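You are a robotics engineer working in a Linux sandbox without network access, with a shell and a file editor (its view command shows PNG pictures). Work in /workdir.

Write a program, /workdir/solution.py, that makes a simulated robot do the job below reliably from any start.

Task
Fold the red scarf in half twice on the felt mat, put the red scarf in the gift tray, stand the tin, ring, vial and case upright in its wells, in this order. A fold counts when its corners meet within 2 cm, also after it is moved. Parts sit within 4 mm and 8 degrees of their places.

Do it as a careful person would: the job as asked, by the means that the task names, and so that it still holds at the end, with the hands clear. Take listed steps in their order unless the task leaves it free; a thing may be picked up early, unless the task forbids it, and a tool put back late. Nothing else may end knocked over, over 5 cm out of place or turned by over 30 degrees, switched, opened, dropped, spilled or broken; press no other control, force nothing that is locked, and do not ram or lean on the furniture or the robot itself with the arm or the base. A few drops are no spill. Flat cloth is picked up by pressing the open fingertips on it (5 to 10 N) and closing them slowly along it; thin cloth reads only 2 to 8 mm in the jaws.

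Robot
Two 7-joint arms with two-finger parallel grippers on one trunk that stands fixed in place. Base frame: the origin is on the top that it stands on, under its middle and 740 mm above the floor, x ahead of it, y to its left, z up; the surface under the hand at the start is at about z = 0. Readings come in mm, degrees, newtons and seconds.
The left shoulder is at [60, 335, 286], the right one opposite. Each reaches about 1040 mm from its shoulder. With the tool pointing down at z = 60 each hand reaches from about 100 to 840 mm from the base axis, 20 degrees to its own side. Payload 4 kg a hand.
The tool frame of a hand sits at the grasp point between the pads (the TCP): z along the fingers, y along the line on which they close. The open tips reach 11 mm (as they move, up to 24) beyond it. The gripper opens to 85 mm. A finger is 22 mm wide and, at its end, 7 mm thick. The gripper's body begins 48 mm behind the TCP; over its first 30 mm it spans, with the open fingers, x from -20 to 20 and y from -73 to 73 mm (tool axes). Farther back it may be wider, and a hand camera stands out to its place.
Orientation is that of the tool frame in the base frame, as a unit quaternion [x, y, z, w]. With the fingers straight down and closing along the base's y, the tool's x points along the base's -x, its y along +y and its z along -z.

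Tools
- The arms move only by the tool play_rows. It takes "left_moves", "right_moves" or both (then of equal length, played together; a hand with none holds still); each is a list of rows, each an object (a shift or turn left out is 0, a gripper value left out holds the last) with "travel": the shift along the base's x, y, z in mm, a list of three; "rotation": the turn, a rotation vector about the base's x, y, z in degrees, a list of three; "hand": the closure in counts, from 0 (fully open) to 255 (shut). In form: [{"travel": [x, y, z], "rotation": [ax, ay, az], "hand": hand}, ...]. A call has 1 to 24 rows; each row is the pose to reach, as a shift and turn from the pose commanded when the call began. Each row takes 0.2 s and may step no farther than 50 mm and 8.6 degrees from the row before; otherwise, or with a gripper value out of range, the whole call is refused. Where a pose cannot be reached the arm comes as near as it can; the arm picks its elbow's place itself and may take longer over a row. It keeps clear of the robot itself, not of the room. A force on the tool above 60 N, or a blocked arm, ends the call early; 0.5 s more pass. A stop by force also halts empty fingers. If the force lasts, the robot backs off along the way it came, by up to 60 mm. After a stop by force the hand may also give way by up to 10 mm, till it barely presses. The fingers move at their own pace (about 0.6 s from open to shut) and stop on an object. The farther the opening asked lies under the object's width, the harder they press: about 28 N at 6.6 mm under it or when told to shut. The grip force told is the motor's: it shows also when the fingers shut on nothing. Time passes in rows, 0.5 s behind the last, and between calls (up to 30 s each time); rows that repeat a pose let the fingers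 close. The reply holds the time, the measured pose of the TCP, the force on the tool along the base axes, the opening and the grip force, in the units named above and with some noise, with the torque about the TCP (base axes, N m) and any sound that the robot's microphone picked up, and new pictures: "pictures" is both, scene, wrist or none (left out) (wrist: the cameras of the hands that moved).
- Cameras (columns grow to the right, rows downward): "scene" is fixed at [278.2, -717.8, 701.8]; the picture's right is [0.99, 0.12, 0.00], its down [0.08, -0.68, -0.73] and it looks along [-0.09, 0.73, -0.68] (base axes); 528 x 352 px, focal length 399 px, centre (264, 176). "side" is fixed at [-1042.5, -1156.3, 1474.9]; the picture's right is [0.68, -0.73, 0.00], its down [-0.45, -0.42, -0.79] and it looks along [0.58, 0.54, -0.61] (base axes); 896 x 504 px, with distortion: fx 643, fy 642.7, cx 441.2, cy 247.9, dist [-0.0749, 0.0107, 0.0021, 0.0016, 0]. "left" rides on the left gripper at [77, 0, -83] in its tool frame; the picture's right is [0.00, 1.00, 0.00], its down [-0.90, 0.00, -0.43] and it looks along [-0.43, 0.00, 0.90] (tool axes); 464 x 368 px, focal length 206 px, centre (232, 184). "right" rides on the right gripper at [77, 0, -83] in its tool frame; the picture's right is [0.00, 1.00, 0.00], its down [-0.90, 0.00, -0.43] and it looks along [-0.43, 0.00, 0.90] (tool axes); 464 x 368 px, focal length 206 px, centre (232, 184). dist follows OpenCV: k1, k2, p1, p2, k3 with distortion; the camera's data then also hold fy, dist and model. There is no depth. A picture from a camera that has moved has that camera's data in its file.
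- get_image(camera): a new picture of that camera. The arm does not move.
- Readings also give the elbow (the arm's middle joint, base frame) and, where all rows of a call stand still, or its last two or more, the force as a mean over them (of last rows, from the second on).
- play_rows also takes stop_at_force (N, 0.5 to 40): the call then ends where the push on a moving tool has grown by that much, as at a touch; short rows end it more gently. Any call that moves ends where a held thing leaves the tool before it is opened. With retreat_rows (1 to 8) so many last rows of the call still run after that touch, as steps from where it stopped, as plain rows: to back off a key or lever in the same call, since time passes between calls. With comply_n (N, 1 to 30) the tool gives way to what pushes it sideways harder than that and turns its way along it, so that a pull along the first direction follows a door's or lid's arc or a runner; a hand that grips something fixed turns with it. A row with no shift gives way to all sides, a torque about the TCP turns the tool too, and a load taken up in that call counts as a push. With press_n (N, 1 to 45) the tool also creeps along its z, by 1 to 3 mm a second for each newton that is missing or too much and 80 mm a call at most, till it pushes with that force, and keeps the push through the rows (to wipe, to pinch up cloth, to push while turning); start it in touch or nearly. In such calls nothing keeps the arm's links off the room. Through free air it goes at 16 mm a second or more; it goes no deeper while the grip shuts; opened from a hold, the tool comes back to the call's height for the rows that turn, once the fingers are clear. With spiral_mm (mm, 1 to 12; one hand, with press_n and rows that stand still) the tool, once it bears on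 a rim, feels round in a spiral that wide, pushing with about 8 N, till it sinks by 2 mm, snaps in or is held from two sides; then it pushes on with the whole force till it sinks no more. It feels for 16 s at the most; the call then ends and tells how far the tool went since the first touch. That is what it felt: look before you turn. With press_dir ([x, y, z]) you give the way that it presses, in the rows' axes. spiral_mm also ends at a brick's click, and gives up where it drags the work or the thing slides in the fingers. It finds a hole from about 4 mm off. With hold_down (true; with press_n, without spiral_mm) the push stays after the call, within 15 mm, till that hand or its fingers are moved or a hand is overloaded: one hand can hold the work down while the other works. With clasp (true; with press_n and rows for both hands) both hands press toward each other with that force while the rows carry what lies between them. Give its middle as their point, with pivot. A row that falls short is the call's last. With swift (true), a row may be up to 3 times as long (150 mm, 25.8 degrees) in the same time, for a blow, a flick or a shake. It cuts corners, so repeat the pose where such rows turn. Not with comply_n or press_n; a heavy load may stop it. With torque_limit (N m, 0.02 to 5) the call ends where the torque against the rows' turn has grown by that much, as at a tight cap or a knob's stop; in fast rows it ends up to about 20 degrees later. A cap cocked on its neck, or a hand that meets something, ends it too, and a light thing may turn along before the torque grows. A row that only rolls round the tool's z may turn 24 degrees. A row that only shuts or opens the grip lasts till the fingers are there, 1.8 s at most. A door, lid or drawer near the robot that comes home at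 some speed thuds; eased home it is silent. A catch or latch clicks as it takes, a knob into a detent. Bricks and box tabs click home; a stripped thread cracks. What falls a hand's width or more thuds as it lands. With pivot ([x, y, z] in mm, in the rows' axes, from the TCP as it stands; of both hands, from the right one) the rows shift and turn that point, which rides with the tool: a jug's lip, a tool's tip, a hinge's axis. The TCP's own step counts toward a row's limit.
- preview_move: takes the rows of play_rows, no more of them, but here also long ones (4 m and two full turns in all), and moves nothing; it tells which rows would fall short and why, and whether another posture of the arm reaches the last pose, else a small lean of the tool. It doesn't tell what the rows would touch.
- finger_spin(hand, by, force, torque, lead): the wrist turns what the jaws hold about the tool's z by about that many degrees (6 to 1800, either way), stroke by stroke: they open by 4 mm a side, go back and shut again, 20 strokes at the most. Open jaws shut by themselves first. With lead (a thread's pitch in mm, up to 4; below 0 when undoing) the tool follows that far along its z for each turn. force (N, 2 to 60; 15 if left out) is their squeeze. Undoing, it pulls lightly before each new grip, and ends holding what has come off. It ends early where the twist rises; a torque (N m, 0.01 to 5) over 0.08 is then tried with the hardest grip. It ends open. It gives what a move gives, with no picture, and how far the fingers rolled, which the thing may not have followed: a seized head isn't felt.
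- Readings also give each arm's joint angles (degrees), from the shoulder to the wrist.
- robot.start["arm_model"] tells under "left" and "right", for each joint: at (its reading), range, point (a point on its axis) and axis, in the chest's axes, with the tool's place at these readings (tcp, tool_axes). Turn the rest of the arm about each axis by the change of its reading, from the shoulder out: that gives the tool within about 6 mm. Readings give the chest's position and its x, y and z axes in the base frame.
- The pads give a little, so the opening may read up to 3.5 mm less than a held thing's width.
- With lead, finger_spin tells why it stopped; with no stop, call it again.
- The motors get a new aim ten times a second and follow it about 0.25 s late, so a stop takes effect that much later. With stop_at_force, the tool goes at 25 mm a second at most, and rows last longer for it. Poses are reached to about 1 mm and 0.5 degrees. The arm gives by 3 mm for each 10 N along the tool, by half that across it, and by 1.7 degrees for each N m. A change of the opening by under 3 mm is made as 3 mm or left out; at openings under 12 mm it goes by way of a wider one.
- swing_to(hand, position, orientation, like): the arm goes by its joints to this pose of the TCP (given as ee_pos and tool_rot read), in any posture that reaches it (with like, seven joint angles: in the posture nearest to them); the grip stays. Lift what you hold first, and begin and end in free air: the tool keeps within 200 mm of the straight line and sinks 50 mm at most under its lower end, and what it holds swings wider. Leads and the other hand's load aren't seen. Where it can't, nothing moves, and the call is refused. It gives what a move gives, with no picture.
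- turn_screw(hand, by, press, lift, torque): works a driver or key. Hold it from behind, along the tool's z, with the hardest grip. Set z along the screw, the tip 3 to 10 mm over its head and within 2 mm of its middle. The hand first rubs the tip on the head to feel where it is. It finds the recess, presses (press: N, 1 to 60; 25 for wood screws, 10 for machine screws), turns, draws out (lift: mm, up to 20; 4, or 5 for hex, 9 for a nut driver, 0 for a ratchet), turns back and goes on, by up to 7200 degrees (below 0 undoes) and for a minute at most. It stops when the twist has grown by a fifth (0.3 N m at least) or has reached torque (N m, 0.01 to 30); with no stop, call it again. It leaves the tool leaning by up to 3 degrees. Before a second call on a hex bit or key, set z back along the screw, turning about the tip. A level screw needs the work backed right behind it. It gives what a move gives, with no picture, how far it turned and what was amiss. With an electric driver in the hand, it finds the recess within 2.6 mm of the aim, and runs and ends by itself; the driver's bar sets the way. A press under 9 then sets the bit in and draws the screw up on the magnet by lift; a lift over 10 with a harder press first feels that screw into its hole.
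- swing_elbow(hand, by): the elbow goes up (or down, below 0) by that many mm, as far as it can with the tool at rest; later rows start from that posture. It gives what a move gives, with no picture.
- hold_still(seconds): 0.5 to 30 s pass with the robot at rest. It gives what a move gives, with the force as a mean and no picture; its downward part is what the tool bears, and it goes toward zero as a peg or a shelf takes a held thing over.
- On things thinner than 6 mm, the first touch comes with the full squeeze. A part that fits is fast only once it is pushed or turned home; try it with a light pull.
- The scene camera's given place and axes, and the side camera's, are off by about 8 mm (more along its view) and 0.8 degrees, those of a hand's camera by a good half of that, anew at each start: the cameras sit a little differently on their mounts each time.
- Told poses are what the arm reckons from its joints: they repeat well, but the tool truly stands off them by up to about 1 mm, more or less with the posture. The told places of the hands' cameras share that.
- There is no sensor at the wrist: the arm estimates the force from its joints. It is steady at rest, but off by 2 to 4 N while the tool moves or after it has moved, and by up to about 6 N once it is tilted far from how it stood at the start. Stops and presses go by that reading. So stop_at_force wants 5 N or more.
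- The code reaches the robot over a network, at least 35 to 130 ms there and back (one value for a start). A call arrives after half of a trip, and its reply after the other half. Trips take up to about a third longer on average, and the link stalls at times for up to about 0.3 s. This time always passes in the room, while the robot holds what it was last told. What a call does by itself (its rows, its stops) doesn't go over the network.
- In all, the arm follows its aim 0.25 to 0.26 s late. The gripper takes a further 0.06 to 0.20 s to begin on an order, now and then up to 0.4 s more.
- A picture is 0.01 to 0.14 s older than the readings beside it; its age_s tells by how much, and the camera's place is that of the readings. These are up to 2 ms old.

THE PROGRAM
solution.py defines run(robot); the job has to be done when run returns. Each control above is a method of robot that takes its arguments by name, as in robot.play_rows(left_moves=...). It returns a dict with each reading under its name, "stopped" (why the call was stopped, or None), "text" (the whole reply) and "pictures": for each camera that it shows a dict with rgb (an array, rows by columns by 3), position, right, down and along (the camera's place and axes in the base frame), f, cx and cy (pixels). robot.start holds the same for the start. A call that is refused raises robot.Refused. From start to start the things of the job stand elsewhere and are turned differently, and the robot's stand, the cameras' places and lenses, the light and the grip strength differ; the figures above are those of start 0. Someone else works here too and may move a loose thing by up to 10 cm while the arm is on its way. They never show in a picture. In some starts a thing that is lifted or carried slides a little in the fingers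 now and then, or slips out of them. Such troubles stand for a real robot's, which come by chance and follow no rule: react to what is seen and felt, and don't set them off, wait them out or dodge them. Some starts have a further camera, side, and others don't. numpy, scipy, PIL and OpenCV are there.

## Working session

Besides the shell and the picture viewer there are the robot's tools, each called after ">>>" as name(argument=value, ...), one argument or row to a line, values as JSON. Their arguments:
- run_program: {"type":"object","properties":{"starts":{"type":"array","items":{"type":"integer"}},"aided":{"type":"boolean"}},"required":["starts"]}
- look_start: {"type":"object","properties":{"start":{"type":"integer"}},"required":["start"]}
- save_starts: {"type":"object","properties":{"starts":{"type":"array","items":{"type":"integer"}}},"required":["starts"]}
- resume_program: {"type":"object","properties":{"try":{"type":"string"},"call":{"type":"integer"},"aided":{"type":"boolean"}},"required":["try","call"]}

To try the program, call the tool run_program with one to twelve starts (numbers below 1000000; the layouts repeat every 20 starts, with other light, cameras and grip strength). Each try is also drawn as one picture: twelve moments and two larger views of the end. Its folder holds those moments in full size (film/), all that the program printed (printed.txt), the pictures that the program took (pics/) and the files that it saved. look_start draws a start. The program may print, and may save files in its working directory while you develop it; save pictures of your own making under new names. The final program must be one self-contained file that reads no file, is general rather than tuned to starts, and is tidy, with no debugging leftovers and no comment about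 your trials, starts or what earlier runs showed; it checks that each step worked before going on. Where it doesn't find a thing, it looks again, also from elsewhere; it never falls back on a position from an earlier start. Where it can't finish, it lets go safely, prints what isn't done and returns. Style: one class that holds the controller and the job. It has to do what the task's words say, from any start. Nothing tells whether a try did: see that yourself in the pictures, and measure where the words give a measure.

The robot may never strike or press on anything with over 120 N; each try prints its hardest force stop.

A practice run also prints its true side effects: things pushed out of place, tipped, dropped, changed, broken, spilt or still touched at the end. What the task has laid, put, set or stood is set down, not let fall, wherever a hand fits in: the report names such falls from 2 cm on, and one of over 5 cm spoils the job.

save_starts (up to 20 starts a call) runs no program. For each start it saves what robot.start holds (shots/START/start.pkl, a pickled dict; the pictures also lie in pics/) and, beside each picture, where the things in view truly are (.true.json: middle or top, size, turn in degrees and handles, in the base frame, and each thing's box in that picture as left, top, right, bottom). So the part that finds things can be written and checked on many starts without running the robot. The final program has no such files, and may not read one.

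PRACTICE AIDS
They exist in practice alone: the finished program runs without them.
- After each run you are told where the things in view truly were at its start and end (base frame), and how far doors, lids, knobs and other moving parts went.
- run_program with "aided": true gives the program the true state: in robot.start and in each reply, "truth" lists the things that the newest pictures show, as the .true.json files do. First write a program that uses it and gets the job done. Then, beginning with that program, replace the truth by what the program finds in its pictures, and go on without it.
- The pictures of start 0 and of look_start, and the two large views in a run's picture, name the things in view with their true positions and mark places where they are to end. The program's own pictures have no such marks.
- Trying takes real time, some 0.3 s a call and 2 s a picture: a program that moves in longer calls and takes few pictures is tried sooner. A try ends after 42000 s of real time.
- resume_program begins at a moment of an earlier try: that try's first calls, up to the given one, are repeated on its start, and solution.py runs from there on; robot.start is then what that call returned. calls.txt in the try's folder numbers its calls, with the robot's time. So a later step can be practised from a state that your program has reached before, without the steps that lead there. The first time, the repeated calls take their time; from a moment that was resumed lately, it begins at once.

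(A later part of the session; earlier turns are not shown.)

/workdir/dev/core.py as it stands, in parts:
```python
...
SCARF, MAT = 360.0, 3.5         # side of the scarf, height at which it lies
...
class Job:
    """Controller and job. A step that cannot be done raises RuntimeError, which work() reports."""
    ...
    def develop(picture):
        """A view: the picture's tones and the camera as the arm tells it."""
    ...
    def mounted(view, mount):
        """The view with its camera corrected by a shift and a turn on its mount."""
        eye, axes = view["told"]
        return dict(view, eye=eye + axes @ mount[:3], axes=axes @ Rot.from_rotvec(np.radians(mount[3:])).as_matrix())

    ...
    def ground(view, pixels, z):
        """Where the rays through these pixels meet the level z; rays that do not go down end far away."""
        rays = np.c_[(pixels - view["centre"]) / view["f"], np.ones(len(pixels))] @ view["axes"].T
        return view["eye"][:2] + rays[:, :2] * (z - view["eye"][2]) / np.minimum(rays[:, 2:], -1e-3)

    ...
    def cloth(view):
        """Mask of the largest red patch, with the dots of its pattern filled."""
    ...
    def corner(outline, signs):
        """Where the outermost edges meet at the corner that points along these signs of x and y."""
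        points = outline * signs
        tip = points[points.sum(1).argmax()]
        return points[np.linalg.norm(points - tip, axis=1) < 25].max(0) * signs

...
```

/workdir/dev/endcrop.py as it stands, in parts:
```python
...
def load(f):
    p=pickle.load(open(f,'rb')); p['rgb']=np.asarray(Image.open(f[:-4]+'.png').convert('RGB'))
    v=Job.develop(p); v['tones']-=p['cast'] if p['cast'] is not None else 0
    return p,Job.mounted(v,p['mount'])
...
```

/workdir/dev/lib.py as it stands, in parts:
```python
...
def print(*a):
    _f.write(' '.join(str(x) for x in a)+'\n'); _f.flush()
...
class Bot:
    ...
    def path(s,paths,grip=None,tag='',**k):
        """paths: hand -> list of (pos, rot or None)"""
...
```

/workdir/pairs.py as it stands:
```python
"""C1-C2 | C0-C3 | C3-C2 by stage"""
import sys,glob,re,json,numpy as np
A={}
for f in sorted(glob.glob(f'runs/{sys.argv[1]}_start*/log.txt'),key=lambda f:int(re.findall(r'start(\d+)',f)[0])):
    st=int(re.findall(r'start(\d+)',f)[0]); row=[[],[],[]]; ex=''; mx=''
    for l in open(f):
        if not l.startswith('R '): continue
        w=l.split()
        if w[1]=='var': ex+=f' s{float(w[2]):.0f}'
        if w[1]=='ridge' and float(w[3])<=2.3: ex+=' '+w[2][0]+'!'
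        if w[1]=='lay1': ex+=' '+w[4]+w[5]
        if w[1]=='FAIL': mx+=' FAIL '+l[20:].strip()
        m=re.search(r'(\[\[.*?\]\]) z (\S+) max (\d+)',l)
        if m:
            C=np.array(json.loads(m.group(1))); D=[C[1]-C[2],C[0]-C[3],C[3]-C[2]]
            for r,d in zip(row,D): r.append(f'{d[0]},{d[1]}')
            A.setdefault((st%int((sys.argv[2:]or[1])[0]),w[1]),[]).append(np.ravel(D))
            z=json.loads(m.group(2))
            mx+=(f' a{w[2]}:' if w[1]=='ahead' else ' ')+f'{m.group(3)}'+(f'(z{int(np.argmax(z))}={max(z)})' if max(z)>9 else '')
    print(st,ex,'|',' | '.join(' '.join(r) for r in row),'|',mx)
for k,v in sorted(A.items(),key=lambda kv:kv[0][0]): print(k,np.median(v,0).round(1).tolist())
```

>>> run_program(
  starts=[290,296,297,298,272,282,300,301,303,306,307,315],
  aided=true,
)

```text
start 290: the program ran to its end; ended at 182 s after 85 calls; force stops 0; side effects: none; picture: runs/218_start290/film.png
truly, at the start (base frame, mm): red scarf middle [400.0, 353.0, 3.0], its own corners [[220.0, 533.0, 3.0], [220.0, 173.0, 3.0], [580.0, 173.0, 3.0], [580.0, 533.0, 3.0]], 100% lying open; felt mat top [460.0, 373.0, 3.0], turned 90.0 degrees; gift tray top [292.0, -38.0, 4.0], turned 90.0 degrees; hair pin tin middle [593.0, -301.0, 13.0], turned 20.0 degrees; wooden scarf ring middle [355.0, -286.0, 13.0], turned 100.0 degrees; glitter vial middle [115.0, -228.0, 21.0], turned -153.0 degrees; brooch case middle [450.0, -291.0, 15.0], turned 18.0 degrees; small wicker basket middle [512.0, -85.0, 20.0], turned -89.0 degrees; gift tray middle [292.0, -78.0, 15.0], turned -90.0 degrees; hair stick pattern card middle [619.0, -645.0, 133.0], turned -90.0 degrees; bare hair stick middle [232.0, -447.0, 22.0], turned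 -90.0 degrees; bare hair stick middle [232.0, -485.0, 22.0], turned -90.0 degrees; stick rest middle [210.0, -485.0, 11.0], turned -90.0 degrees; bare hair stick middle [232.0, -523.0, 22.0], turned -90.0 degrees
truly, at the end (base frame, mm): red scarf middle [288.0, -36.0, 9.0], its own corners [[364.0, -123.0, 13.0], [363.0, -124.0, 4.0], [366.0, -127.0, 5.0], [364.0, -121.0, 7.0]], 21% lying open; felt mat top [460.0, 373.0, 3.0], turned 90.0 degrees; gift tray top [292.0, -37.0, 4.0], turned 90.0 degrees; hair pin tin middle [593.0, -301.0, 13.0], turned 20.0 degrees; wooden scarf ring middle [355.0, -286.0, 13.0], turned 100.0 degrees; glitter vial middle [115.0, -228.0, 21.0], turned -153.0 degrees; brooch case middle [450.0, -291.0, 15.0], turned 18.0 degrees; gift tray middle [292.0, -77.0, 15.0], turned -90.0 degrees; small wicker basket middle [512.0, -85.0, 20.0], turned -89.0 degrees; bare hair stick middle [232.0, -447.0, 22.0], turned -90.0 degrees; folded teal t-shirt middle [345.0, 768.0, 31.0], turned -89.0 degrees; bare hair stick middle [232.0, -485.0, 22.0], turned -90.0 degrees; stick rest middle [210.0, -485.0, 11.0], turned -90.0 degrees; folded teal t-shirt middle [355.0, 772.0, 10.0], turned -91.0 degrees; bare hair stick middle [232.0, -523.0, 22.0], turned -90.0 degrees

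start 296: the program ran to its end; ended at 179 s after 85 calls; force stops 0; side effects: none; picture: runs/218_start296/film.png
truly, at the start (base frame, mm): red scarf middle [400.0, 303.0, 3.0], its own corners [[220.0, 483.0, 3.0], [220.0, 123.0, 3.0], [580.0, 123.0, 3.0], [580.0, 483.0, 3.0]], 100% lying open; felt mat top [460.0, 323.0, 3.0], turned 90.0 degrees; gift tray top [292.0, -87.0, 4.0], turned 90.0 degrees; hair pin tin middle [237.0, -346.0, 13.0], turned -85.0 degrees; wooden scarf ring middle [433.0, -378.0, 13.0], turned 1.0 degrees; glitter vial middle [605.0, -348.0, 21.0], turned -138.0 degrees; brooch case middle [329.0, -384.0, 15.0], turned 121.0 degrees; hair stick pattern card middle [619.0, -695.0, 133.0], turned -90.0 degrees; small wicker basket middle [496.0, -137.0, 20.0], turned -90.0 degrees; gift tray middle [292.0, -127.0, 15.0], turned -90.0 degrees; bare hair stick middle [232.0, -496.0, 22.0], turned -90.0 degrees; bare hair stick middle [232.0, -534.0, 22.0], turned -90.0 degrees; bare hair stick middle [232.0, -572.0, 22.0], turned -90.0 degrees; stick rest middle [210.0, -535.0, 11.0], turned -90.0 degrees; pearl bead middle [260.0, -680.0, 11.0], turned -90.0 degrees
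truly, at the end (base frame, mm): red scarf middle [290.0, -86.0, 8.0], its own corners [[373.0, -173.0, 14.0], [362.0, -173.0, 4.0], [363.0, -179.0, 5.0], [366.0, -175.0, 12.0]], 22% lying open; felt mat top [460.0, 323.0, 3.0], turned 90.0 degrees; gift tray top [292.0, -87.0, 4.0], turned 90.0 degrees; hair pin tin middle [237.0, -346.0, 13.0], turned -85.0 degrees; wooden scarf ring middle [433.0, -378.0, 13.0], turned 1.0 degrees; glitter vial middle [605.0, -348.0, 21.0], turned -138.0 degrees; brooch case middle [329.0, -384.0, 15.0], turned 121.0 degrees; gift tray middle [292.0, -127.0, 15.0], turned -90.0 degrees; small wicker basket middle [496.0, -137.0, 20.0], turned -90.0 degrees; bare hair stick middle [232.0, -496.0, 22.0], turned -90.0 degrees; folded teal t-shirt middle [345.0, 718.0, 31.0], turned -89.0 degrees; bare hair stick middle [232.0, -534.0, 22.0], turned -90.0 degrees; stick rest middle [210.0, -535.0, 11.0], turned -90.0 degrees; folded teal t-shirt middle [355.0, 722.0, 10.0], turned -91.0 degrees; bare hair stick middle [232.0, -572.0, 22.0], turned -90.0 degrees

start 297: the program ran to its end; ended at 177 s after 85 calls; force stops 0; side effects: none; picture: runs/218_start297/film.png
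truly, at the start (base frame, mm): red scarf middle [400.0, 353.0, 3.0], its own corners [[220.0, 533.0, 3.0], [220.0, 173.0, 3.0], [580.0, 173.0, 3.0], [580.0, 533.0, 3.0]], 100% lying open; felt mat top [460.0, 373.0, 3.0], turned 90.0 degrees; gift tray top [292.0, -37.0, 4.0], turned 90.0 degrees; hair pin tin middle [339.0, -333.0, 13.0], turned 129.0 degrees; wooden scarf ring middle [109.0, -187.0, 13.0], turned 130.0 degrees; glitter vial middle [527.0, -282.0, 21.0], turned -107.0 degrees; brooch case middle [194.0, -327.0, 15.0], turned -143.0 degrees; small wicker basket middle [516.0, -85.0, 20.0], turned -87.0 degrees; gift tray middle [292.0, -77.0, 15.0], turned -90.0 degrees; bare hair stick middle [232.0, -446.0, 22.0], turned -90.0 degrees
truly, at the end (base frame, mm): red scarf middle [290.0, -36.0, 9.0], its own corners [[366.0, -129.0, 11.0], [370.0, -117.0, 4.0], [369.0, -122.0, 4.0], [362.0, -127.0, 6.0]], 21% lying open; felt mat top [460.0, 373.0, 3.0], turned 90.0 degrees; gift tray top [292.0, -37.0, 4.0], turned 90.0 degrees; hair pin tin middle [339.0, -333.0, 13.0], turned 129.0 degrees; wooden scarf ring middle [109.0, -187.0, 13.0], turned 130.0 degrees; glitter vial middle [527.0, -282.0, 21.0], turned -107.0 degrees; brooch case middle [194.0, -327.0, 15.0], turned -143.0 degrees; gift tray middle [292.0, -77.0, 15.0], turned -90.0 degrees; small wicker basket middle [516.0, -85.0, 20.0], turned -87.0 degrees; bare hair stick middle [232.0, -446.0, 22.0], turned -90.0 degrees; folded teal t-shirt middle [345.0, 768.0, 31.0], turned -89.0 degrees; bare hair stick middle [232.0, -484.0, 22.0], turned -90.0 degrees; stick rest middle [210.0, -485.0, 11.0], turned -90.0 degrees; folded teal t-shirt middle [355.0, 772.0, 10.0], turned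 -91.0 degrees; bare hair stick middle [232.0, -522.0, 22.0], turned -90.0 degrees

start 298: the program ran to its end; ended at 144 s after 69 calls; force stops 0; side effects: none; picture: runs/218_start298/film.png
truly, at the start (base frame, mm): red scarf middle [350.0, 353.0, 3.0], its own corners [[170.0, 533.0, 3.0], [170.0, 173.0, 3.0], [530.0, 173.0, 3.0], [530.0, 533.0, 3.0]], 100% lying open; felt mat top [410.0, 373.0, 3.0], turned 90.0 degrees; gift tray top [242.0, -38.0, 4.0], turned 90.0 degrees; hair pin tin middle [373.0, -304.0, 13.0], turned -97.0 degrees; wooden scarf ring middle [189.0, -349.0, 13.0], turned 143.0 degrees; glitter vial middle [449.0, -348.0, 21.0], turned 24.0 degrees; brooch case middle [179.0, -275.0, 15.0], turned -66.0 degrees; small wicker basket middle [482.0, -86.0, 20.0], turned -90.0 degrees; gift tray middle [242.0, -78.0, 15.0], turned -90.0 degrees; bare hair stick middle [182.0, -447.0, 22.0], turned -90.0 degrees; hair stick pattern card middle [569.0, -645.0, 133.0], turned -90.0 degrees; bare hair stick middle [182.0, -485.0, 22.0], turned -90.0 degrees; stick rest middle [160.0, -485.0, 11.0], turned -90.0 degrees; bare hair stick middle [182.0, -523.0, 22.0], turned -90.0 degrees
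truly, at the end (base frame, mm): red scarf middle [364.0, 210.0, 9.0], its own corners [[457.0, 130.0, 4.0], [439.0, 125.0, 3.0], [444.0, 121.0, 4.0], [451.0, 127.0, 4.0]], 25% lying open; felt mat top [410.0, 373.0, 3.0], turned 90.0 degrees; gift tray top [242.0, -38.0, 4.0], turned 90.0 degrees; hair pin tin middle [373.0, -304.0, 13.0], turned -97.0 degrees; wooden scarf ring middle [189.0, -349.0, 13.0], turned 143.0 degrees; glitter vial middle [449.0, -348.0, 21.0], turned 24.0 degrees; brooch case middle [179.0, -275.0, 15.0], turned -66.0 degrees; gift tray middle [242.0, -78.0, 15.0], turned -90.0 degrees; small wicker basket middle [482.0, -86.0, 20.0], turned -90.0 degrees
the hands cannot get at the scarf's crease

start 272: the program ran to its end; ended at 176 s after 81 calls; force stops 0; side effects: none; picture: runs/218_start272/film.png
truly, at the start (base frame, mm): red scarf middle [350.0, 3.0, 3.0], its own corners [[170.0, 183.0, 3.0], [170.0, -177.0, 3.0], [530.0, -177.0, 3.0], [530.0, 183.0, 3.0]], 100% lying open; felt mat top [410.0, 23.0, 3.0], turned 90.0 degrees; gift tray top [242.0, -388.0, 4.0], turned 90.0 degrees; hair pin tin middle [75.0, -614.0, 13.0], turned 163.0 degrees; wooden scarf ring middle [369.0, -690.0, 13.0], turned 30.0 degrees; glitter vial middle [468.0, -695.0, 21.0], turned -77.0 degrees; brooch case middle [290.0, -664.0, 15.0], turned -11.0 degrees; bare hair stick middle [182.0, -797.0, 22.0], turned -90.0 degrees; bare hair stick middle [182.0, -835.0, 22.0], turned -90.0 degrees; stick rest middle [160.0, -835.0, 11.0], turned -90.0 degrees; bare hair stick middle [182.0, -873.0, 22.0], turned -90.0 degrees; gift tray middle [242.0, -428.0, 15.0], turned -90.0 degrees; small wicker basket middle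 [457.0, -438.0, 20.0], turned -92.0 degrees
truly, at the end (base frame, mm): red scarf middle [243.0, -385.0, 9.0], its own corners [[326.0, -472.0, 4.0], [316.0, -466.0, 4.0], [313.0, -474.0, 5.0], [322.0, -470.0, 4.0]], 21% lying open; felt mat top [410.0, 23.0, 3.0], turned 90.0 degrees; gift tray top [242.0, -387.0, 4.0], turned 90.0 degrees; hair pin tin middle [75.0, -614.0, 13.0], turned 163.0 degrees; wooden scarf ring middle [369.0, -690.0, 13.0], turned 30.0 degrees; glitter vial middle [468.0, -695.0, 21.0], turned -77.0 degrees; brooch case middle [290.0, -664.0, 15.0], turned -11.0 degrees; gift tray middle [242.0, -427.0, 15.0], turned -90.0 degrees; small wicker basket middle [457.0, -438.0, 20.0], turned -92.0 degrees; folded teal t-shirt middle [295.0, 418.0, 31.0], turned -89.0 degrees; folded teal t-shirt middle [305.0, 422.0, 10.0], turned -91.0 degrees; bare hair stick middle [182.0, -797.0, 22.0], turned -90.0 degrees; bare hair stick middle [182.0, -835.0, 22.0], turned -90.0 degrees; stick rest middle [160.0, -835.0, 11.0], turned -90.0 degrees; teal t-shirt middle [598.0, 502.0, 40.0], its own corners (two of the hem, then the upper outer ends) [[519.0, 497.0, 9.0], [591.0, 506.0, 9.0], [647.0, 403.0, 9.0], [543.0, 579.0, 9.0]], the middle of its top edge [682.0, 479.0, 13.0], 20% lying open; wicker basket middle [595.0, 492.0, 45.0], turned -90.0 degrees

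start 282: the program ran to its end; ended at 170 s after 84 calls; force stops 0; side effects: none; picture: runs/218_start282/film.png
truly, at the start (base frame, mm): red scarf middle [400.0, 153.0, 3.0], its own corners [[220.0, 333.0, 3.0], [220.0, -27.0, 3.0], [580.0, -27.0, 3.0], [580.0, 333.0, 3.0]], 100% lying open; felt mat top [460.0, 173.0, 3.0], turned 90.0 degrees; gift tray top [292.0, -238.0, 4.0], turned 90.0 degrees; hair pin tin middle [545.0, -533.0, 13.0], turned -57.0 degrees; wooden scarf ring middle [162.0, -542.0, 13.0], turned -142.0 degrees; glitter vial middle [369.0, -502.0, 21.0], turned 82.0 degrees; brooch case middle [301.0, -531.0, 15.0], turned -171.0 degrees; gift tray middle [292.0, -278.0, 15.0], turned -90.0 degrees; bare hair stick middle [232.0, -647.0, 22.0], turned -90.0 degrees; bare hair stick middle [232.0, -685.0, 22.0], turned -90.0 degrees; small wicker basket middle [531.0, -291.0, 20.0], turned -88.0 degrees; bare hair stick middle [232.0, -723.0, 22.0], turned -90.0 degrees; stick rest middle [210.0, -685.0, 11.0], turned -90.0 degrees; hair stick pattern card middle [619.0, -845.0, 133.0], turned -90.0 degrees; pearl bead middle [260.0, -830.0, 11.0], turned -90.0 degrees; pearl bead middle [210.0, -830.0, 11.0], turned -90.0 degrees
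truly, at the end (base frame, mm): red scarf middle [285.0, -234.0, 9.0], its own corners [[369.0, -319.0, 5.0], [366.0, -314.0, 4.0], [356.0, -325.0, 5.0], [363.0, -319.0, 5.0]], 21% lying open; felt mat top [460.0, 173.0, 3.0], turned 90.0 degrees; gift tray top [292.0, -238.0, 4.0], turned 90.0 degrees; hair pin tin middle [545.0, -533.0, 13.0], turned -57.0 degrees; wooden scarf ring middle [162.0, -542.0, 13.0], turned -142.0 degrees; glitter vial middle [369.0, -502.0, 21.0], turned 82.0 degrees; brooch case middle [301.0, -531.0, 15.0], turned -171.0 degrees; gift tray middle [292.0, -278.0, 15.0], turned -90.0 degrees; small wicker basket middle [531.0, -291.0, 20.0], turned -88.0 degrees; bare hair stick middle [232.0, -647.0, 22.0], turned -90.0 degrees; folded teal t-shirt middle [345.0, 568.0, 31.0], turned -89.0 degrees; bare hair stick middle [232.0, -685.0, 22.0], turned -90.0 degrees; stick rest middle [210.0, -685.0, 11.0], turned -90.0 degrees; folded teal t-shirt middle [355.0, 572.0, 10.0], turned -91.0 degrees; bare hair stick middle [232.0, -723.0, 22.0], turned -90.0 degrees

start 300: the program ran to its end; ended at 173 s after 85 calls; force stops 0; side effects: none; picture: runs/218_start300/film.png
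truly, at the start (base frame, mm): red scarf middle [400.0, 353.0, 3.0], its own corners [[220.0, 533.0, 3.0], [220.0, 173.0, 3.0], [580.0, 173.0, 3.0], [580.0, 533.0, 3.0]], 100% lying open; felt mat top [460.0, 373.0, 3.0], turned 90.0 degrees; gift tray top [292.0, -38.0, 4.0], turned 90.0 degrees; hair pin tin middle [81.0, -224.0, 13.0], turned -163.0 degrees; wooden scarf ring middle [187.0, -309.0, 13.0], turned 4.0 degrees; glitter vial middle [101.0, -143.0, 21.0], turned -26.0 degrees; brooch case middle [392.0, -306.0, 15.0], turned -133.0 degrees; small wicker basket middle [504.0, -79.0, 20.0], turned -91.0 degrees; gift tray middle [292.0, -78.0, 15.0], turned -90.0 degrees; bare hair stick middle [232.0, -447.0, 22.0], turned -90.0 degrees
truly, at the end (base frame, mm): red scarf middle [288.0, -33.0, 8.0], its own corners [[368.0, -119.0, 5.0], [367.0, -115.0, 4.0], [365.0, -122.0, 4.0], [366.0, -114.0, 5.0]], 21% lying open; felt mat top [460.0, 373.0, 3.0], turned 90.0 degrees; gift tray top [292.0, -38.0, 4.0], turned 90.0 degrees; hair pin tin middle [81.0, -224.0, 13.0], turned -163.0 degrees; wooden scarf ring middle [187.0, -309.0, 13.0], turned 4.0 degrees; glitter vial middle [101.0, -143.0, 21.0], turned -26.0 degrees; brooch case middle [392.0, -306.0, 15.0], turned -133.0 degrees; gift tray middle [292.0, -78.0, 15.0], turned -90.0 degrees; small wicker basket middle [504.0, -79.0, 20.0], turned -91.0 degrees; bare hair stick middle [232.0, -447.0, 22.0], turned -90.0 degrees; folded teal t-shirt middle [345.0, 768.0, 31.0], turned -89.0 degrees; bare hair stick middle [232.0, -485.0, 22.0], turned -90.0 degrees; folded teal t-shirt middle [355.0, 772.0, 10.0], turned -91.0 degrees; stick rest middle [210.0, -485.0, 11.0], turned -90.0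 degrees; bare hair stick middle [232.0, -523.0, 22.0], turned -90.0 degrees

start 301: the program ran to its end; ended at 198 s after 96 calls; force stops 0; side effects: none; picture: runs/218_start301/film.png
truly, at the start (base frame, mm): red scarf middle [400.0, 353.0, 3.0], its own corners [[220.0, 533.0, 3.0], [220.0, 173.0, 3.0], [580.0, 173.0, 3.0], [580.0, 533.0, 3.0]], 100% lying open; felt mat top [460.0, 373.0, 3.0], turned 90.0 degrees; gift tray top [292.0, -37.0, 4.0], turned 90.0 degrees; hair pin tin middle [217.0, -318.0, 13.0], turned 50.0 degrees; wooden scarf ring middle [302.0, -301.0, 13.0], turned -33.0 degrees; glitter vial middle [503.0, -315.0, 21.0], turned 85.0 degrees; brooch case middle [396.0, -309.0, 15.0], turned -169.0 degrees; small wicker basket middle [566.0, -109.0, 20.0], turned -74.0 degrees; gift tray middle [292.0, -77.0, 15.0], turned -90.0 degrees; bare hair stick middle [232.0, -446.0, 22.0], turned -90.0 degrees; bare hair stick middle [232.0, -484.0, 22.0], turned -90.0 degrees; stick rest middle [210.0, -485.0, 11.0], turned -90.0 degrees; bare hair stick middle [232.0, -522.0, 22.0], turned -90.0 degrees; hair stick pattern card middle [619.0, -645.0, 133.0], turned -90.0 degrees
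truly, at the end (base frame, mm): red scarf middle [282.0, -39.0, 10.0], its own corners [[356.0, -127.0, 11.0], [355.0, -132.0, 4.0], [346.0, -141.0, 10.0], [331.0, -133.0, 13.0]], 20% lying open; felt mat top [460.0, 373.0, 3.0], turned 90.0 degrees; gift tray top [292.0, -37.0, 4.0], turned 90.0 degrees; hair pin tin middle [217.0, -318.0, 13.0], turned 50.0 degrees; wooden scarf ring middle [302.0, -301.0, 13.0], turned -33.0 degrees; glitter vial middle [503.0, -315.0, 21.0], turned 85.0 degrees; brooch case middle [396.0, -309.0, 15.0], turned -169.0 degrees; gift tray middle [292.0, -77.0, 15.0], turned -90.0 degrees; small wicker basket middle [566.0, -109.0, 20.0], turned -74.0 degrees; bare hair stick middle [232.0, -446.0, 22.0], turned -90.0 degrees; bare hair stick middle [232.0, -484.0, 22.0], turned -90.0 degrees; folded teal t-shirt middle [345.0, 768.0, 31.0], turned -89.0 degrees; stick rest middle [210.0, -485.0, 11.0], turned -90.0 degrees; folded teal t-shirt middle [355.0, 772.0, 10.0], turned -91.0 degrees; bare hair stick middle [232.0, -522.0, 22.0], turned -90.0 degrees

start 303: the program ran to its end; ended at 183 s after 84 calls; force stops 0; side effects: none; picture: runs/218_start303/film.png
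truly, at the start (base frame, mm): red scarf middle [400.0, 353.0, 3.0], its own corners [[220.0, 533.0, 3.0], [220.0, 173.0, 3.0], [580.0, 173.0, 3.0], [580.0, 533.0, 3.0]], 100% lying open; felt mat top [460.0, 373.0, 3.0], turned 90.0 degrees; gift tray top [292.0, -37.0, 4.0], turned 90.0 degrees; hair pin tin middle [21.0, -241.0, 13.0], turned 1.0 degrees; wooden scarf ring middle [322.0, -288.0, 13.0], turned 91.0 degrees; glitter vial middle [374.0, -270.0, 21.0], turned -58.0 degrees; brooch case middle [108.0, -138.0, 15.0], turned 102.0 degrees; small wicker basket middle [523.0, -125.0, 20.0], turned -90.0 degrees; gift tray middle [292.0, -77.0, 15.0], turned -90.0 degrees; bare hair stick middle [232.0, -446.0, 22.0], turned -90.0 degrees
truly, at the end (base frame, mm): red scarf middle [291.0, -34.0, 8.0], its own corners [[371.0, -122.0, 5.0], [367.0, -119.0, 4.0], [364.0, -126.0, 4.0], [366.0, -118.0, 5.0]], 21% lying open; felt mat top [460.0, 373.0, 3.0], turned 90.0 degrees; gift tray top [292.0, -37.0, 4.0], turned 90.0 degrees; hair pin tin middle [21.0, -241.0, 13.0], turned 1.0 degrees; wooden scarf ring middle [322.0, -288.0, 13.0], turned 91.0 degrees; glitter vial middle [374.0, -270.0, 21.0], turned -58.0 degrees; brooch case middle [108.0, -138.0, 15.0], turned 102.0 degrees; gift tray middle [292.0, -77.0, 15.0], turned -90.0 degrees; small wicker basket middle [523.0, -125.0, 20.0], turned -90.0 degrees; bare hair stick middle [232.0, -446.0, 22.0], turned -90.0 degrees; folded teal t-shirt middle [345.0, 768.0, 31.0], turned -89.0 degrees; bare hair stick middle [232.0, -484.0, 22.0], turned -90.0 degrees; stick rest middle [210.0, -485.0, 11.0], turned -90.0 degrees; folded teal t-shirt middle [355.0, 772.0, 10.0], turned -91.0 degrees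; bare hair stick middle [232.0, -522.0, 22.0], turned -90.0 degrees

start 306: the program ran to its end; ended at 187 s after 88 calls; force stops 0; side effects: none; picture: runs/218_start306/film.png
truly, at the start (base frame, mm): red scarf middle [400.0, -47.0, 3.0], its own corners [[220.0, 133.0, 3.0], [220.0, -227.0, 3.0], [580.0, -227.0, 3.0], [580.0, 133.0, 3.0]], 100% lying open; felt mat top [460.0, -27.0, 3.0], turned 90.0 degrees; gift tray top [292.0, -437.0, 4.0], turned 90.0 degrees; hair pin tin middle [270.0, -767.0, 13.0], turned 86.0 degrees; wooden scarf ring middle [413.0, -722.0, 13.0], turned 141.0 degrees; glitter vial middle [91.0, -730.0, 21.0], turned -140.0 degrees; brooch case middle [123.0, -661.0, 15.0], turned 90.0 degrees; bare hair stick middle [232.0, -846.0, 22.0], turned -90.0 degrees; bare hair stick middle [232.0, -884.0, 22.0], turned -90.0 degrees; stick rest middle [210.0, -885.0, 11.0], turned -90.0 degrees; bare hair stick middle [232.0, -922.0, 22.0], turned -90.0 degrees; gift tray middle [292.0, -477.0, 15.0], turned -90.0 degrees
truly, at the end (base frame, mm): red scarf middle [292.0, -432.0, 10.0], its own corners [[378.0, -518.0, 5.0], [371.0, -513.0, 4.0], [373.0, -516.0, 5.0], [354.0, -494.0, 6.0]], 20% lying open; felt mat top [460.0, -27.0, 3.0], turned 90.0 degrees; gift tray top [292.0, -437.0, 4.0], turned 90.0 degrees; hair pin tin middle [270.0, -767.0, 13.0], turned 86.0 degrees; wooden scarf ring middle [413.0, -722.0, 13.0], turned 141.0 degrees; glitter vial middle [91.0, -730.0, 21.0], turned -140.0 degrees; brooch case middle [123.0, -661.0, 15.0], turned 90.0 degrees; gift tray middle [292.0, -477.0, 15.0], turned -90.0 degrees; small wicker basket middle [496.0, -487.0, 20.0], turned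 -90.0 degrees; folded teal t-shirt middle [345.0, 368.0, 31.0], turned -89.0 degrees; folded teal t-shirt middle [355.0, 372.0, 10.0], turned -91.0 degrees; bare hair stick middle [232.0, -846.0, 22.0], turned -90.0 degrees; bare hair stick middle [232.0, -884.0, 22.0], turned -90.0 degrees; stick rest middle [210.0, -885.0, 11.0], turned -90.0 degrees

start 307: the program ran to its end; ended at 186 s after 86 calls; force stops 0; side effects: none; picture: runs/218_start307/film.png
truly, at the start (base frame, mm): red scarf middle [400.0, 353.0, 3.0], its own corners [[220.0, 533.0, 3.0], [220.0, 173.0, 3.0], [580.0, 173.0, 3.0], [580.0, 533.0, 3.0]], 100% lying open; felt mat top [460.0, 373.0, 3.0], turned 90.0 degrees; gift tray top [292.0, -37.0, 4.0], turned 90.0 degrees; hair pin tin middle [210.0, -329.0, 13.0], turned -32.0 degrees; wooden scarf ring middle [321.0, -326.0, 13.0], turned -25.0 degrees; glitter vial middle [134.0, -225.0, 21.0], turned 160.0 degrees; brooch case middle [548.0, -322.0, 15.0], turned -35.0 degrees; small wicker basket middle [529.0, -102.0, 20.0], turned -93.0 degrees; gift tray middle [292.0, -77.0, 15.0], turned -90.0 degrees
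truly, at the end (base frame, mm): red scarf middle [290.0, -37.0, 9.0], its own corners [[363.0, -127.0, 7.0], [359.0, -121.0, 4.0], [361.0, -132.0, 6.0], [363.0, -129.0, 6.0]], 21% lying open; felt mat top [460.0, 373.0, 3.0], turned 90.0 degrees; gift tray top [292.0, -37.0, 4.0], turned 90.0 degrees; hair pin tin middle [210.0, -329.0, 13.0], turned -32.0 degrees; wooden scarf ring middle [321.0, -326.0, 13.0], turned -25.0 degrees; glitter vial middle [134.0, -225.0, 21.0], turned 160.0 degrees; brooch case middle [548.0, -322.0, 15.0], turned -35.0 degrees; gift tray middle [292.0, -77.0, 15.0], turned -90.0 degrees; small wicker basket middle [529.0, -102.0, 20.0], turned -93.0 degrees; bare hair stick middle [232.0, -446.0, 22.0], turned -90.0 degrees; folded teal t-shirt middle [345.0, 768.0, 31.0], turned -89.0 degrees; bare hair stick middle [232.0, -484.0, 22.0], turned -90.0 degrees; stick rest middle [210.0, -485.0, 11.0], turned -90.0 degrees; folded teal t-shirt middle [355.0, 772.0, 10.0], turned -91.0 degrees; bare hair stick middle [232.0, -522.0, 22.0], turned -90.0 degrees

start 315: the program ran to its end; ended at 169 s after 83 calls; force stops 0; side effects: none; picture: runs/218_start315/film.png
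truly, at the start (base frame, mm): red scarf middle [350.0, 3.0, 3.0], its own corners [[170.0, 183.0, 3.0], [170.0, -177.0, 3.0], [530.0, -177.0, 3.0], [530.0, 183.0, 3.0]], 100% lying open; felt mat top [410.0, 23.0, 3.0], turned 90.0 degrees; gift tray top [242.0, -388.0, 4.0], turned 90.0 degrees; hair pin tin middle [44.0, -629.0, 13.0], turned 74.0 degrees; wooden scarf ring middle [260.0, -647.0, 13.0], turned -21.0 degrees; glitter vial middle [366.0, -710.0, 21.0], turned 144.0 degrees; brooch case middle [429.0, -690.0, 15.0], turned -3.0 degrees; bare hair stick middle [182.0, -797.0, 22.0], turned -90.0 degrees; bare hair stick middle [182.0, -835.0, 22.0], turned -90.0 degrees; stick rest middle [160.0, -835.0, 11.0], turned -90.0 degrees; bare hair stick middle [182.0, -873.0, 22.0], turned -90.0 degrees; gift tray middle [242.0, -428.0, 15.0], turned -90.0 degrees
truly, at the end (base frame, mm): red scarf middle [238.0, -382.0, 9.0], its own corners [[321.0, -471.0, 11.0], [325.0, -448.0, 8.0], [319.0, -462.0, 6.0], [317.0, -469.0, 10.0]], 21% lying open; felt mat top [410.0, 23.0, 3.0], turned 90.0 degrees; gift tray top [242.0, -388.0, 4.0], turned 90.0 degrees; hair pin tin middle [44.0, -629.0, 13.0], turned 74.0 degrees; wooden scarf ring middle [260.0, -647.0, 13.0], turned -21.0 degrees; glitter vial middle [366.0, -710.0, 21.0], turned 144.0 degrees; brooch case middle [429.0, -690.0, 15.0], turned -3.0 degrees; gift tray middle [242.0, -428.0, 15.0], turned -90.0 degrees; small wicker basket middle [490.0, -453.0, 20.0], turned -93.0 degrees; folded teal t-shirt middle [295.0, 418.0, 31.0], turned -89.0 degrees; folded teal t-shirt middle [305.0, 422.0, 10.0], turned -91.0 degrees; bare hair stick middle [182.0, -797.0, 22.0], turned -90.0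 degrees; bare hair stick middle [182.0, -835.0, 22.0], turned -90.0 degrees; stick rest middle [160.0, -835.0, 11.0], turned -90.0 degrees; teal t-shirt middle [598.0, 502.0, 40.0], its own corners (two of the hem, then the upper outer ends) [[519.0, 497.0, 9.0], [591.0, 506.0, 9.0], [647.0, 403.0, 9.0], [543.0, 579.0, 9.0]], the middle of its top edge [682.0, 479.0, 13.0], 20% lying open; wicker basket middle [595.0, 492.0, 45.0], turned -90.0 degrees
```

```bash
cd /workdir; python3 pairs.py 218; grep -h 'out of reach\|short by' runs/218_*/log.txt | cut -c1-420; grep -E '^R' runs/218_start301/log.txt | cut -c1-120 | tail -12; python3 flipv.py 218
```

```text
272  s18 [0,-1][-7,0] | -2,3 -2,3 -1,4 3,8 3,8 | 0,-2 4,0 3,-2 4,-2 4,-2 | 7,2 8,2 11,5 9,4 9,4 |  a1:10 14 15 13 13
282  s20 [0,0][-3,0] | -1,1 -2,2 -1,1 2,2 10,10 10,11 | 4,-1 2,-2 5,0 2,-1 5,0 6,0 | 3,2 0,0 0,-1 10,5 7,5 8,6 |  a4:8 a-0:5 6 13 14 15
290  s18 [-2,-2][-9,-2] | -6,0 -4,0 -6,1 -4,1 -3,3 -3,3 | -3,-4 -4,-4 -2,-2 0,-2 -1,-2 0,-2 | 17,22 4,10 4,9 0,8 -2,6 -2,6 |  a15:32(z0=12) a1:12(z0=12) 14(z0=13) 11(z0=12) 10(z0=14) 9(z0=13)
296  s26 [-2,0][-11,-1] | -8,0 -8,0 -7,1 -7,0 -1,6 -1,6 | 5,1 6,1 8,3 6,-1 6,2 7,2 | 5,7 -3,1 1,2 0,3 3,4 3,4 |  a7:20 a0:11 16 13 16(z0=16) 15(z0=14)
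297  s30 [0,0][-4,0] | -2,2 -2,2 -2,2 -2,2 1,6 1,5 | 9,3 9,2 11,2 5,0 4,-1 4,-2 | 9,5 -8,-10 -9,-10 -6,-7 -7,-5 -7,-5 |  a16:23(z0=13) a-1:13 13 10 14(z0=11) 14(z0=11)
298  s32 [-5,2][-10,2] | -7,3 -6,4 -5,4 -5,4 | -4,-5 -3,-4 6,3 6,3 | 17,15 3,2 7,6 7,6 |  a14:27 a-0:9 19 19 FAIL the hands cannot get at the scarf's crease
300  s14 [2,2][-3,0] | -3,1 -2,1 -3,1 -2,2 2,6 2,6 | 1,-4 1,-4 3,-3 1,-3 1,-5 2,-6 | 7,11 2,6 2,7 1,7 2,7 2,8 |  a6:14 a-1:6 9 7 7 8
301  s24 r! [11,1][4,1] | 3,3 6,5 6,5 7,6 10,9 9,9 | 16,2 15,0 17,2 17,5 25,6 25,6 | 3,17 -9,7 -9,6 -12,6 -15,8 -15,8 |  a15:27(z3=15) a-0:19(z3=14) 18(z3=13) 20 27(z3=15) 26(z3=13)
303  s17 [-10,5][1,4] | 2,6 2,5 1,5 0,5 3,7 3,7 | 1,-14 0,-13 3,-11 3,-7 4,-5 5,-4 | 13,20 4,12 4,13 1,9 3,9 2,8 |  a10:23 a1:13 14 9 10 8
306  s34 [-3,0][-4,0] | -2,1 -2,2 -2,1 -2,1 -2,4 -2,3 | 33,-38 32,-37 34,-37 32,-46 27,-20 24,-24 | -22,51 -29,48 -28,48 -26,48 -25,24 -19,22 |  a9:56(z3=11) a1:57(z3=12) 56(z3=12) 56 36(z3=18) 34
307  s20 [-3,-2][-9,2] | -8,3 -7,2 -8,3 -8,0 -2,12 -2,11 | 4,4 4,2 6,4 0,0 -1,2 0,2 | 14,13 1,2 1,3 0,4 2,4 2,3 |  a12:31(z0=15) a1:14(z0=10) 16 9 12 11
315  s35 [-6,4][1,3] | 1,5 2,5 0,6 1,5 6,14 6,14 | -4,-6 -2,-6 0,-6 0,-6 4,-3 4,-2 | 12,5 0,-5 0,-4 2,-5 -2,-7 -2,-6 |  a10:13 a0:17 15 16 25(z0=12) 24(z0=11)
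(0, 'ahead') [-2.0, 2.0, 2.0, -4.0, 3.0, 7.0]
(0, 'flip') [-2.0, 2.5, 5.5, 0.0, 1.0, 4.5]
(0, 'lifted') [-2.0, 2.0, 3.0, -2.0, 0.0, 5.0]
(0, 'laid') [2.0, 7.0, 4.0, -2.0, 2.0, 5.0]
(0, 'tray') [1.5, 6.5, 4.5, -2.0, 2.0, 6.0]
[65 gather ] r1 t=138.8 l[273.1,289.9,95.8] F[3,2,2] w61.6 g0 q[-66,34,-67,145,33,22,62] r[285.0,133.8,85.0] F[0,0,2] w62.0 g0 q[66,41,1,91,2,48,-162] left hand out of reach, approached as far as the arm can: row 3 (row 3: joint 4 at its end (1 is at the shoulder); short by 10.0 mm and 0.0 degrees)
R ridge right 0.9 14.5
R ridge right 16.4 14.5
R pinch [1.7, 1.7] g [28.4, 28.6]
R lay1 [158,149,145,147] d [11,1] [4,1]
R seen [158.9,182.9] [151.7,-180.6] shift [3.8,-1.9]
R ahead 15 [[13,9],[-3,-7],[-6,-10],[-3,7]] z [14,3,9,15] max 27 top 35 op 0.24
R ahead -0 [[5,2],[5,0],[-1,-5],[-10,2]] z [12,3,10,14] max 19 top 36 op 0.23
R flip [-16,133] [[7,3],[5,0],[-1,-5],[-10,1]] z [10,3,9,13] max 18 top 36 op 0.23
R lifted 0.00 w2.1,2.1 [[5,5],[7,0],[0,-6],[-12,0]] z [4,3,5,8] max 20 top 84 op 0.17
R bay [-78,75,-102,89]
R laid [[9,6],[9,1],[-1,-8],[-16,0]] z [14,4,10,15] max 27 top 44 op 0.2
R tray [[9,6],[8,1],[-1,-8],[-16,0]] z [11,4,10,13] max 26 top 43 op 0.2
```

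View /workdir/t1.png

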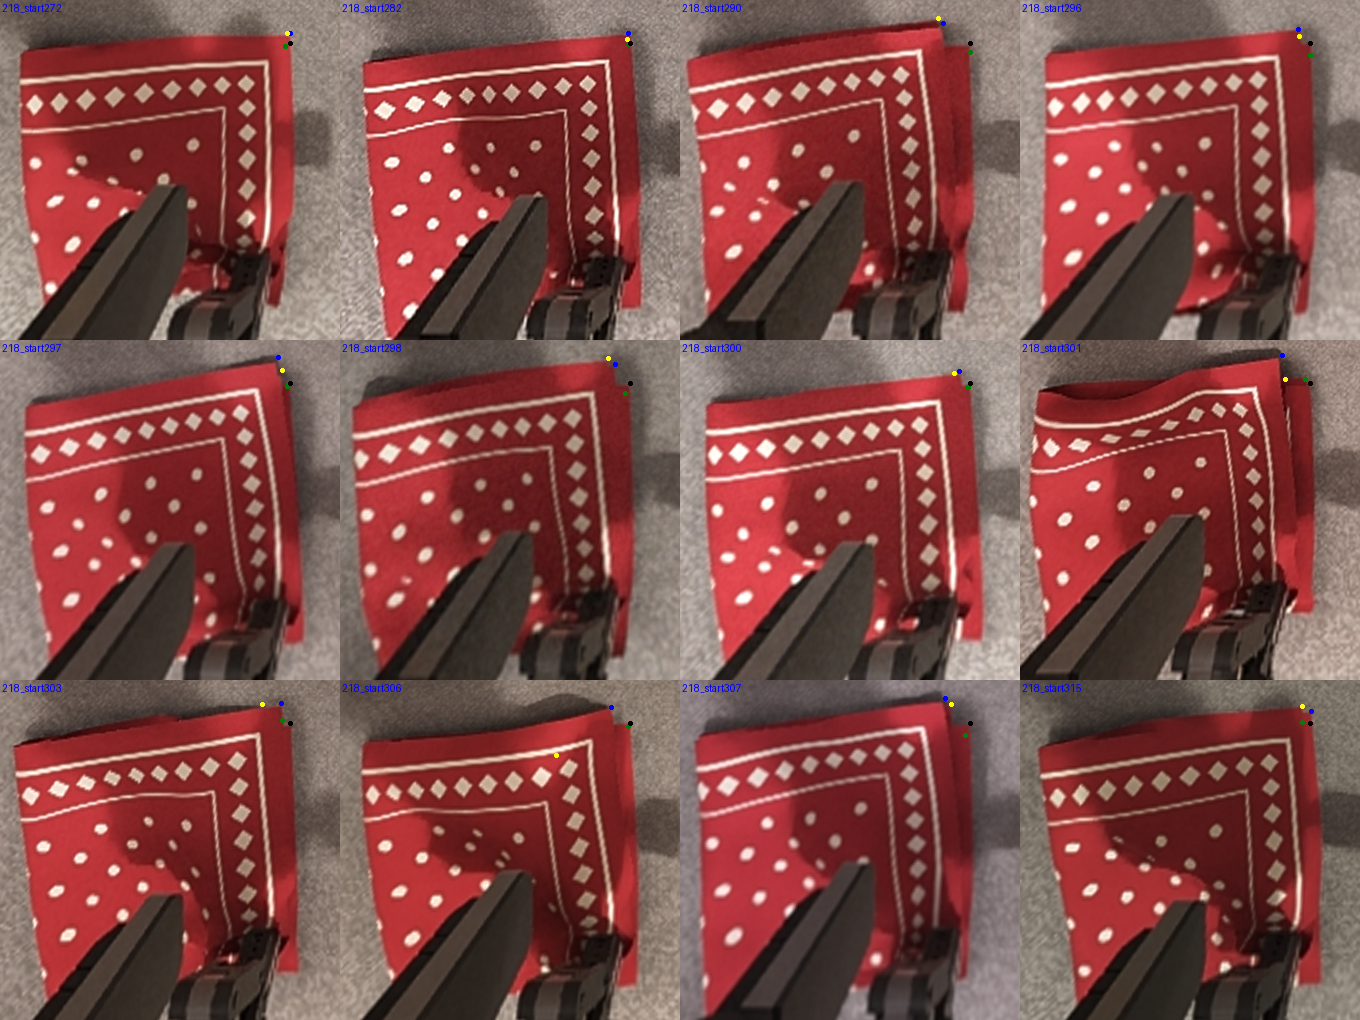

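```bash
cd /workdir; grep -E '^\[(4[0-9]|5[0-9]|6[0-5]) |^R' runs/218_start298/log.txt | tail -32 | sed -E 's/ F\[[^]]*\]//g; s/ q\[[^]]*\]//g' | cut -c1-210; grep -h -E '^\[[0-9]+ gather' runs/218_*/log.txt | grep ' l\[.* r\[' | awk 'NR%3==1' | sed -E 's/ F\[[^]]*\]//g' | cut -c1-130
```

```text
[41 fold_once ] r8 t=92.5 l[588.2,490.0,230.8] w1.6 g41 r[587.7,165.0,229.9] w1.6 g41 S[[592,510,50],[580,151,43],[595,145,48],[593,504,49]] top221 op0.1
[42 fold_once ] r19 t=96.2 l[315.6,490.7,35.3] w1.6 g40 r[316.5,166.5,35.5] w1.6 g41 S[[472,505,3],[463,146,4],[473,144,6],[477,503,3]] top24 op0.49
R lay1 [156,147,157,161] d [-5,2] [-10,2]
[43 fold_again ] r4 t=97.2 r[316.5,166.5,35.5] w25.6 g0 S[[472,505,3],[464,145,4],[472,144,7],[477,503,3]] top24 op0.49
[44 fold_again ] r3 t=98.2 r[309.4,166.9,110.6] w25.6 g0
[45 outline_from ] r13 t=101.9 r[449.0,203.5,240.0] w85.2 g0
[46 outline_from ] r5 t=103.4 r[448.2,204.0,240.3] w85.2 g0
R seen [159.0,176.6] [157.0,-183.5] shift [8.0,-13.5]
[47 fold_again ] r13 t=106.8 r[425.5,-133.5,239.4] w85.2 g0
[48 fold_again ] r26 t=112.2 l[456.0,249.8,140.5] w1.6 g41 S[[533,322,3],[469,151,4],[476,149,7],[527,318,3]] top134 op0.3
[49 fold_again ] r17 t=115.1 l[336.2,163.6,38.3] w1.6 g40 S[[488,158,5],[468,151,3],[475,148,4],[492,163,4]] top35 op0.25
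[50 outline_from ] r11 t=117.8 r[476.2,105.5,170.0] w85.2 g0
[51 outline_from ] r6 t=119.3 r[475.1,106.2,169.8] w85.2 g0
R ahead 14 [[7,3],[-13,-4],[-6,-7],[11,8]] z [5,3,4,4] max 27 top 35 op 0.25
[52 fold_again ] r7 t=120.8 l[322.9,163.9,38.3] w1.6 g41 S[[474,145,5],[468,151,3],[474,147,4],[477,149,4]] top36 op0.25
[53 outline_from ] r3 t=121.5 r[475.2,106.1,169.9] w85.2 g0
[54 outline_from ] r4 t=122.3 r[475.2,106.1,169.9] w85.2 g0
R ahead -0 [[1,-3],[-5,3],[1,-1],[4,1]] z [5,3,4,4] max 9 top 36 op 0.25
[55 fold_again ] r5 t=123.3 l[317.6,164.4,38.1] w11.6 g0 S[[471,143,5],[462,146,3],[467,143,4],[470,144,4]] top36 op0.25
[56 fold_again ] r4 t=124.3 l[317.3,164.5,49.7] w11.6 g0 S[[471,143,4],[460,145,3],[466,141,4],[469,143,4]] top35 op0.25
[57 fold_again ] r4 t=125.2 l[317.6,164.2,49.8] w21.6 g0 S[[470,143,4],[456,141,3],[461,137,4],[465,140,4]] top34 op0.25
[58 fold_again ] r6 t=126.4 l[316.9,163.6,110.2] w21.6 g0 S[[457,130,4],[439,125,3],[444,121,4],[451,127,4]] top35 op0.25
[59 crease_ends ] r1 t=127.2 l[316.7,163.9,130.1] w21.6 g0
[60 crease_ends ] r2 t=129.7 l[346.3,479.2,199.7] w21.6 g0
[61 outline_from ] r1 t=131.2 r[365.3,218.6,159.6] w85.2 g0
[62 outline_from ] r1 t=132.0 r[365.4,218.3,160.0] w85.2 g0
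R flip [-13,127] [[9,4],[-9,-1],[-4,-5],[3,1]] z [4,3,4,4] max 19 top 35 op 0.25
[63 gather ] r2 t=135.3 r[285.9,104.2,124.1] w62.0 g0
[64 gather ] r2 t=137.3 l[271.8,313.8,125.4] w61.6 g0
[65 gather ] r1 t=138.8 l[273.1,289.9,95.8] w61.6 g0 r[285.0,133.8,85.0] w62.0 g0 left hand out of reach, approached as far as the arm can: row 3 (row 3: joint 4 at its end (1 is at the shoulder); short by 10.0
R tray [[9,4],[-9,-1],[-4,-5],[3,1]] z [4,3,4,4] max 19 top 35 op 0.25
R FAIL RuntimeError: the hands cannot get at the scarf's crease
[61 gather ] r4 t=132.0 l[314.7,55.6,25.9] w61.5 g0 q[24,37,-15,134,65,-6,-10] r[332.1,-65.0,23.7] w61.9 g0 q[40,37,-6,120,14,22,-
[64 gather ] r5 t=129.3 l[321.1,95.4,26.4] w61.5 g0 q[18,36,-12,137,72,-9,-10] r[336.9,-37.0,23.5] w62.4 g0 q[47,38,-2,116,7,25,-1
[65 gather ] r8 t=141.1 l[294.7,293.2,26.2] w61.6 g0 q[-59,58,-66,145,86,32,13] r[313.5,160.5,23.8] w62.0 g0 q[65,50,2,84,0,44,-15
[65 gather ] r6 t=137.5 l[306.6,239.2,26.2] w61.6 g0 q[-24,39,-29,145,45,-2,46] r[320.2,105.8,23.8] w62.1 g0 q[66,46,10,95,-9,38,-
[65 gather ] r4 t=135.9 l[300.2,294.4,25.9] w61.6 g0 q[-42,41,-36,144,45,5,58] r[323.0,163.7,24.3] w62.4 g0 q[63,51,0,83,2,45,-160
[65 gather ] r1 t=138.8 l[273.1,289.9,95.8] w61.6 g0 q[-66,34,-67,145,33,22,62] r[285.0,133.8,85.0] w62.0 g0 q[66,41,1,91,2,48,-16
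[67 gather ] r16 t=136.6 l[328.6,300.4,30.3] w5.5 g0 q[-46,43,-43,139,44,12,59] r[352.9,162.7,28.6] w7.2 g0 q[59,52,-2,79,4,48,-15
[78 gather ] r16 t=159.1 l[331.5,303.3,30.6] w6.3 g0 q[-47,43,-43,138,42,13,61] r[347.7,165.0,28.6] w6.3 g0 q[60,52,0,80,3,47,-158
[66 gather ] r17 t=144.6 l[326.1,298.1,30.8] w6.0 g1 q[-46,43,-42,140,46,12,56] r[350.5,161.7,27.8] w5.7 g0 q[60,52,0,80,3,47,-158
[66 gather ] r20 t=136.2 l[345.0,29.1,30.7] w4.0 g1 q[15,41,-29,126,49,5,6] r[360.8,-104.1,28.2] w7.9 g0 q[31,36,-9,121,18,22,-151
[68 gather ] r17 t=150.2 l[321.4,293.7,29.4] w5.9 g1 q[-61,78,-86,140,83,59,14] r[347.1,160.6,28.6] w5.2 g1 q[61,51,0,81,2,47,-157
[65 gather ] r16 t=131.5 l[347.7,61.0,30.5] w6.5 g0 q[8,41,-32,129,65,6,-4] r[365.1,-66.2,28.0] w2.0 g14 q[37,38,-7,116,13,25,-150
```

```bash
cd /workdir; cat > /tmp/a.py <<'E'
import glob,numpy as np,cv2,pickle,re,sys
sys.path.insert(0,'dev')
from PIL import Image
from core import *
R=[]
for f in sorted(glob.glob('runs/21[5678]_start*/v*_outline_from_right.png')):
    p=pickle.load(open(f[:-3]+'pkl','rb')); p['rgb']=np.array(Image.open(f))
    if 'second fold' in p['done'] : pass
    C=np.array(p['truth']['red scarf']['own_corners'])
    if np.ptp(C[:,1])>100: continue
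    v=Job.develop(p); v['tones']-=p['cast']; v=Job.mounted(v,p['mount'])
    m=cv2.erode(Job.cloth(v),np.ones((7,7),np.uint8))>0; t=v['tones']
    red=np.median(t[m],0)
    w=m&(t[...,1]<0.5*red[1])
    pts=Job.ground(v,np.argwhere(w)[:,::-1].astype(float),MAT+1)
    o=Job.ground(v,np.argwhere(m)[:,::-1].astype(float),MAT+1); tip=o[(o@[1,-1]).argmax()]
    pts=pts[np.linalg.norm(pts-tip,axis=1)<70]
    c=Job.corner(pts,(1,-1)); R.append(np.r_[C[0,:2]-c,C[0,2]])
    if abs(R[-1][0]-15)>4 or abs(R[-1][1]+15)>4: print(f[5:22],R[-1].round(1),red.round(2))
R=np.array(R); print(len(R),np.median(R,0),R[R[:,2]<7].std(0))
E
python3 /tmp/a.py
```

```text
215_start246/v055 [ 17.4 -10.4   4. ] [4.41 1.2  0.06]
215_start253/v054 [ 16.8 -10.9   5. ] [4.49 1.16 0.06]
215_start256/v055 [ 16.2 -10.2  11. ] [4.51 1.16 0.06]
215_start258/v054 [12.  -9.6 17. ] [4.76 1.15 0.05]
215_start259/v054 [  9.8 -13.1  17. ] [4.49 1.17 0.07]
216_start272/v054 [15.6 -9.7 11. ] [4.63 1.12 0.06]
217_start294/v057 [17.7 -8.7  6. ] [4.71 1.12 0.06]
217_start299/v056 [ 15.4 -10.6  14. ] [4.62 1.14 0.06]
218_start296/v051 [ 17.6 -10.9   3. ] [4.43 1.15 0.03]
218_start297/v051 [20.5 -9.1 13. ] [4.41 1.16 0.03]
218_start300/v051 [ 18.9 -11.    4. ] [4.44 1.15 0.03]
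218_start300/v054 [ 19.1 -12.3   4. ] [4.42 1.15 0.03]
218_start301/v062 [23.4  4.8 14. ] [4.15 1.18 0.04]
218_start301/v065 [ 19.2 -15.9  12. ] [4.11 1.19 0.04]
218_start303/v050 [ 20.4 -12.4   3. ] [4.3  1.18 0.04]
218_start303/v053 [ 19.6 -14.4   4. ] [4.23 1.18 0.04]
218_start306/v050 [ 21.  -11.7   5. ] [4.2  1.18 0.03]
218_start306/v053 [ 22.8 -12.1   5. ] [4.28 1.17 0.03]
218_start306/v061 [15.1 -6.8  6. ] [4.48 1.17 0.06]
218_start307/v052 [ 18.4 -10.2  15. ] [4.38 1.17 0.03]
71 [ 17.24395591 -12.58375124   5.        ] [1.34496661 1.51754279 0.70175168]
```

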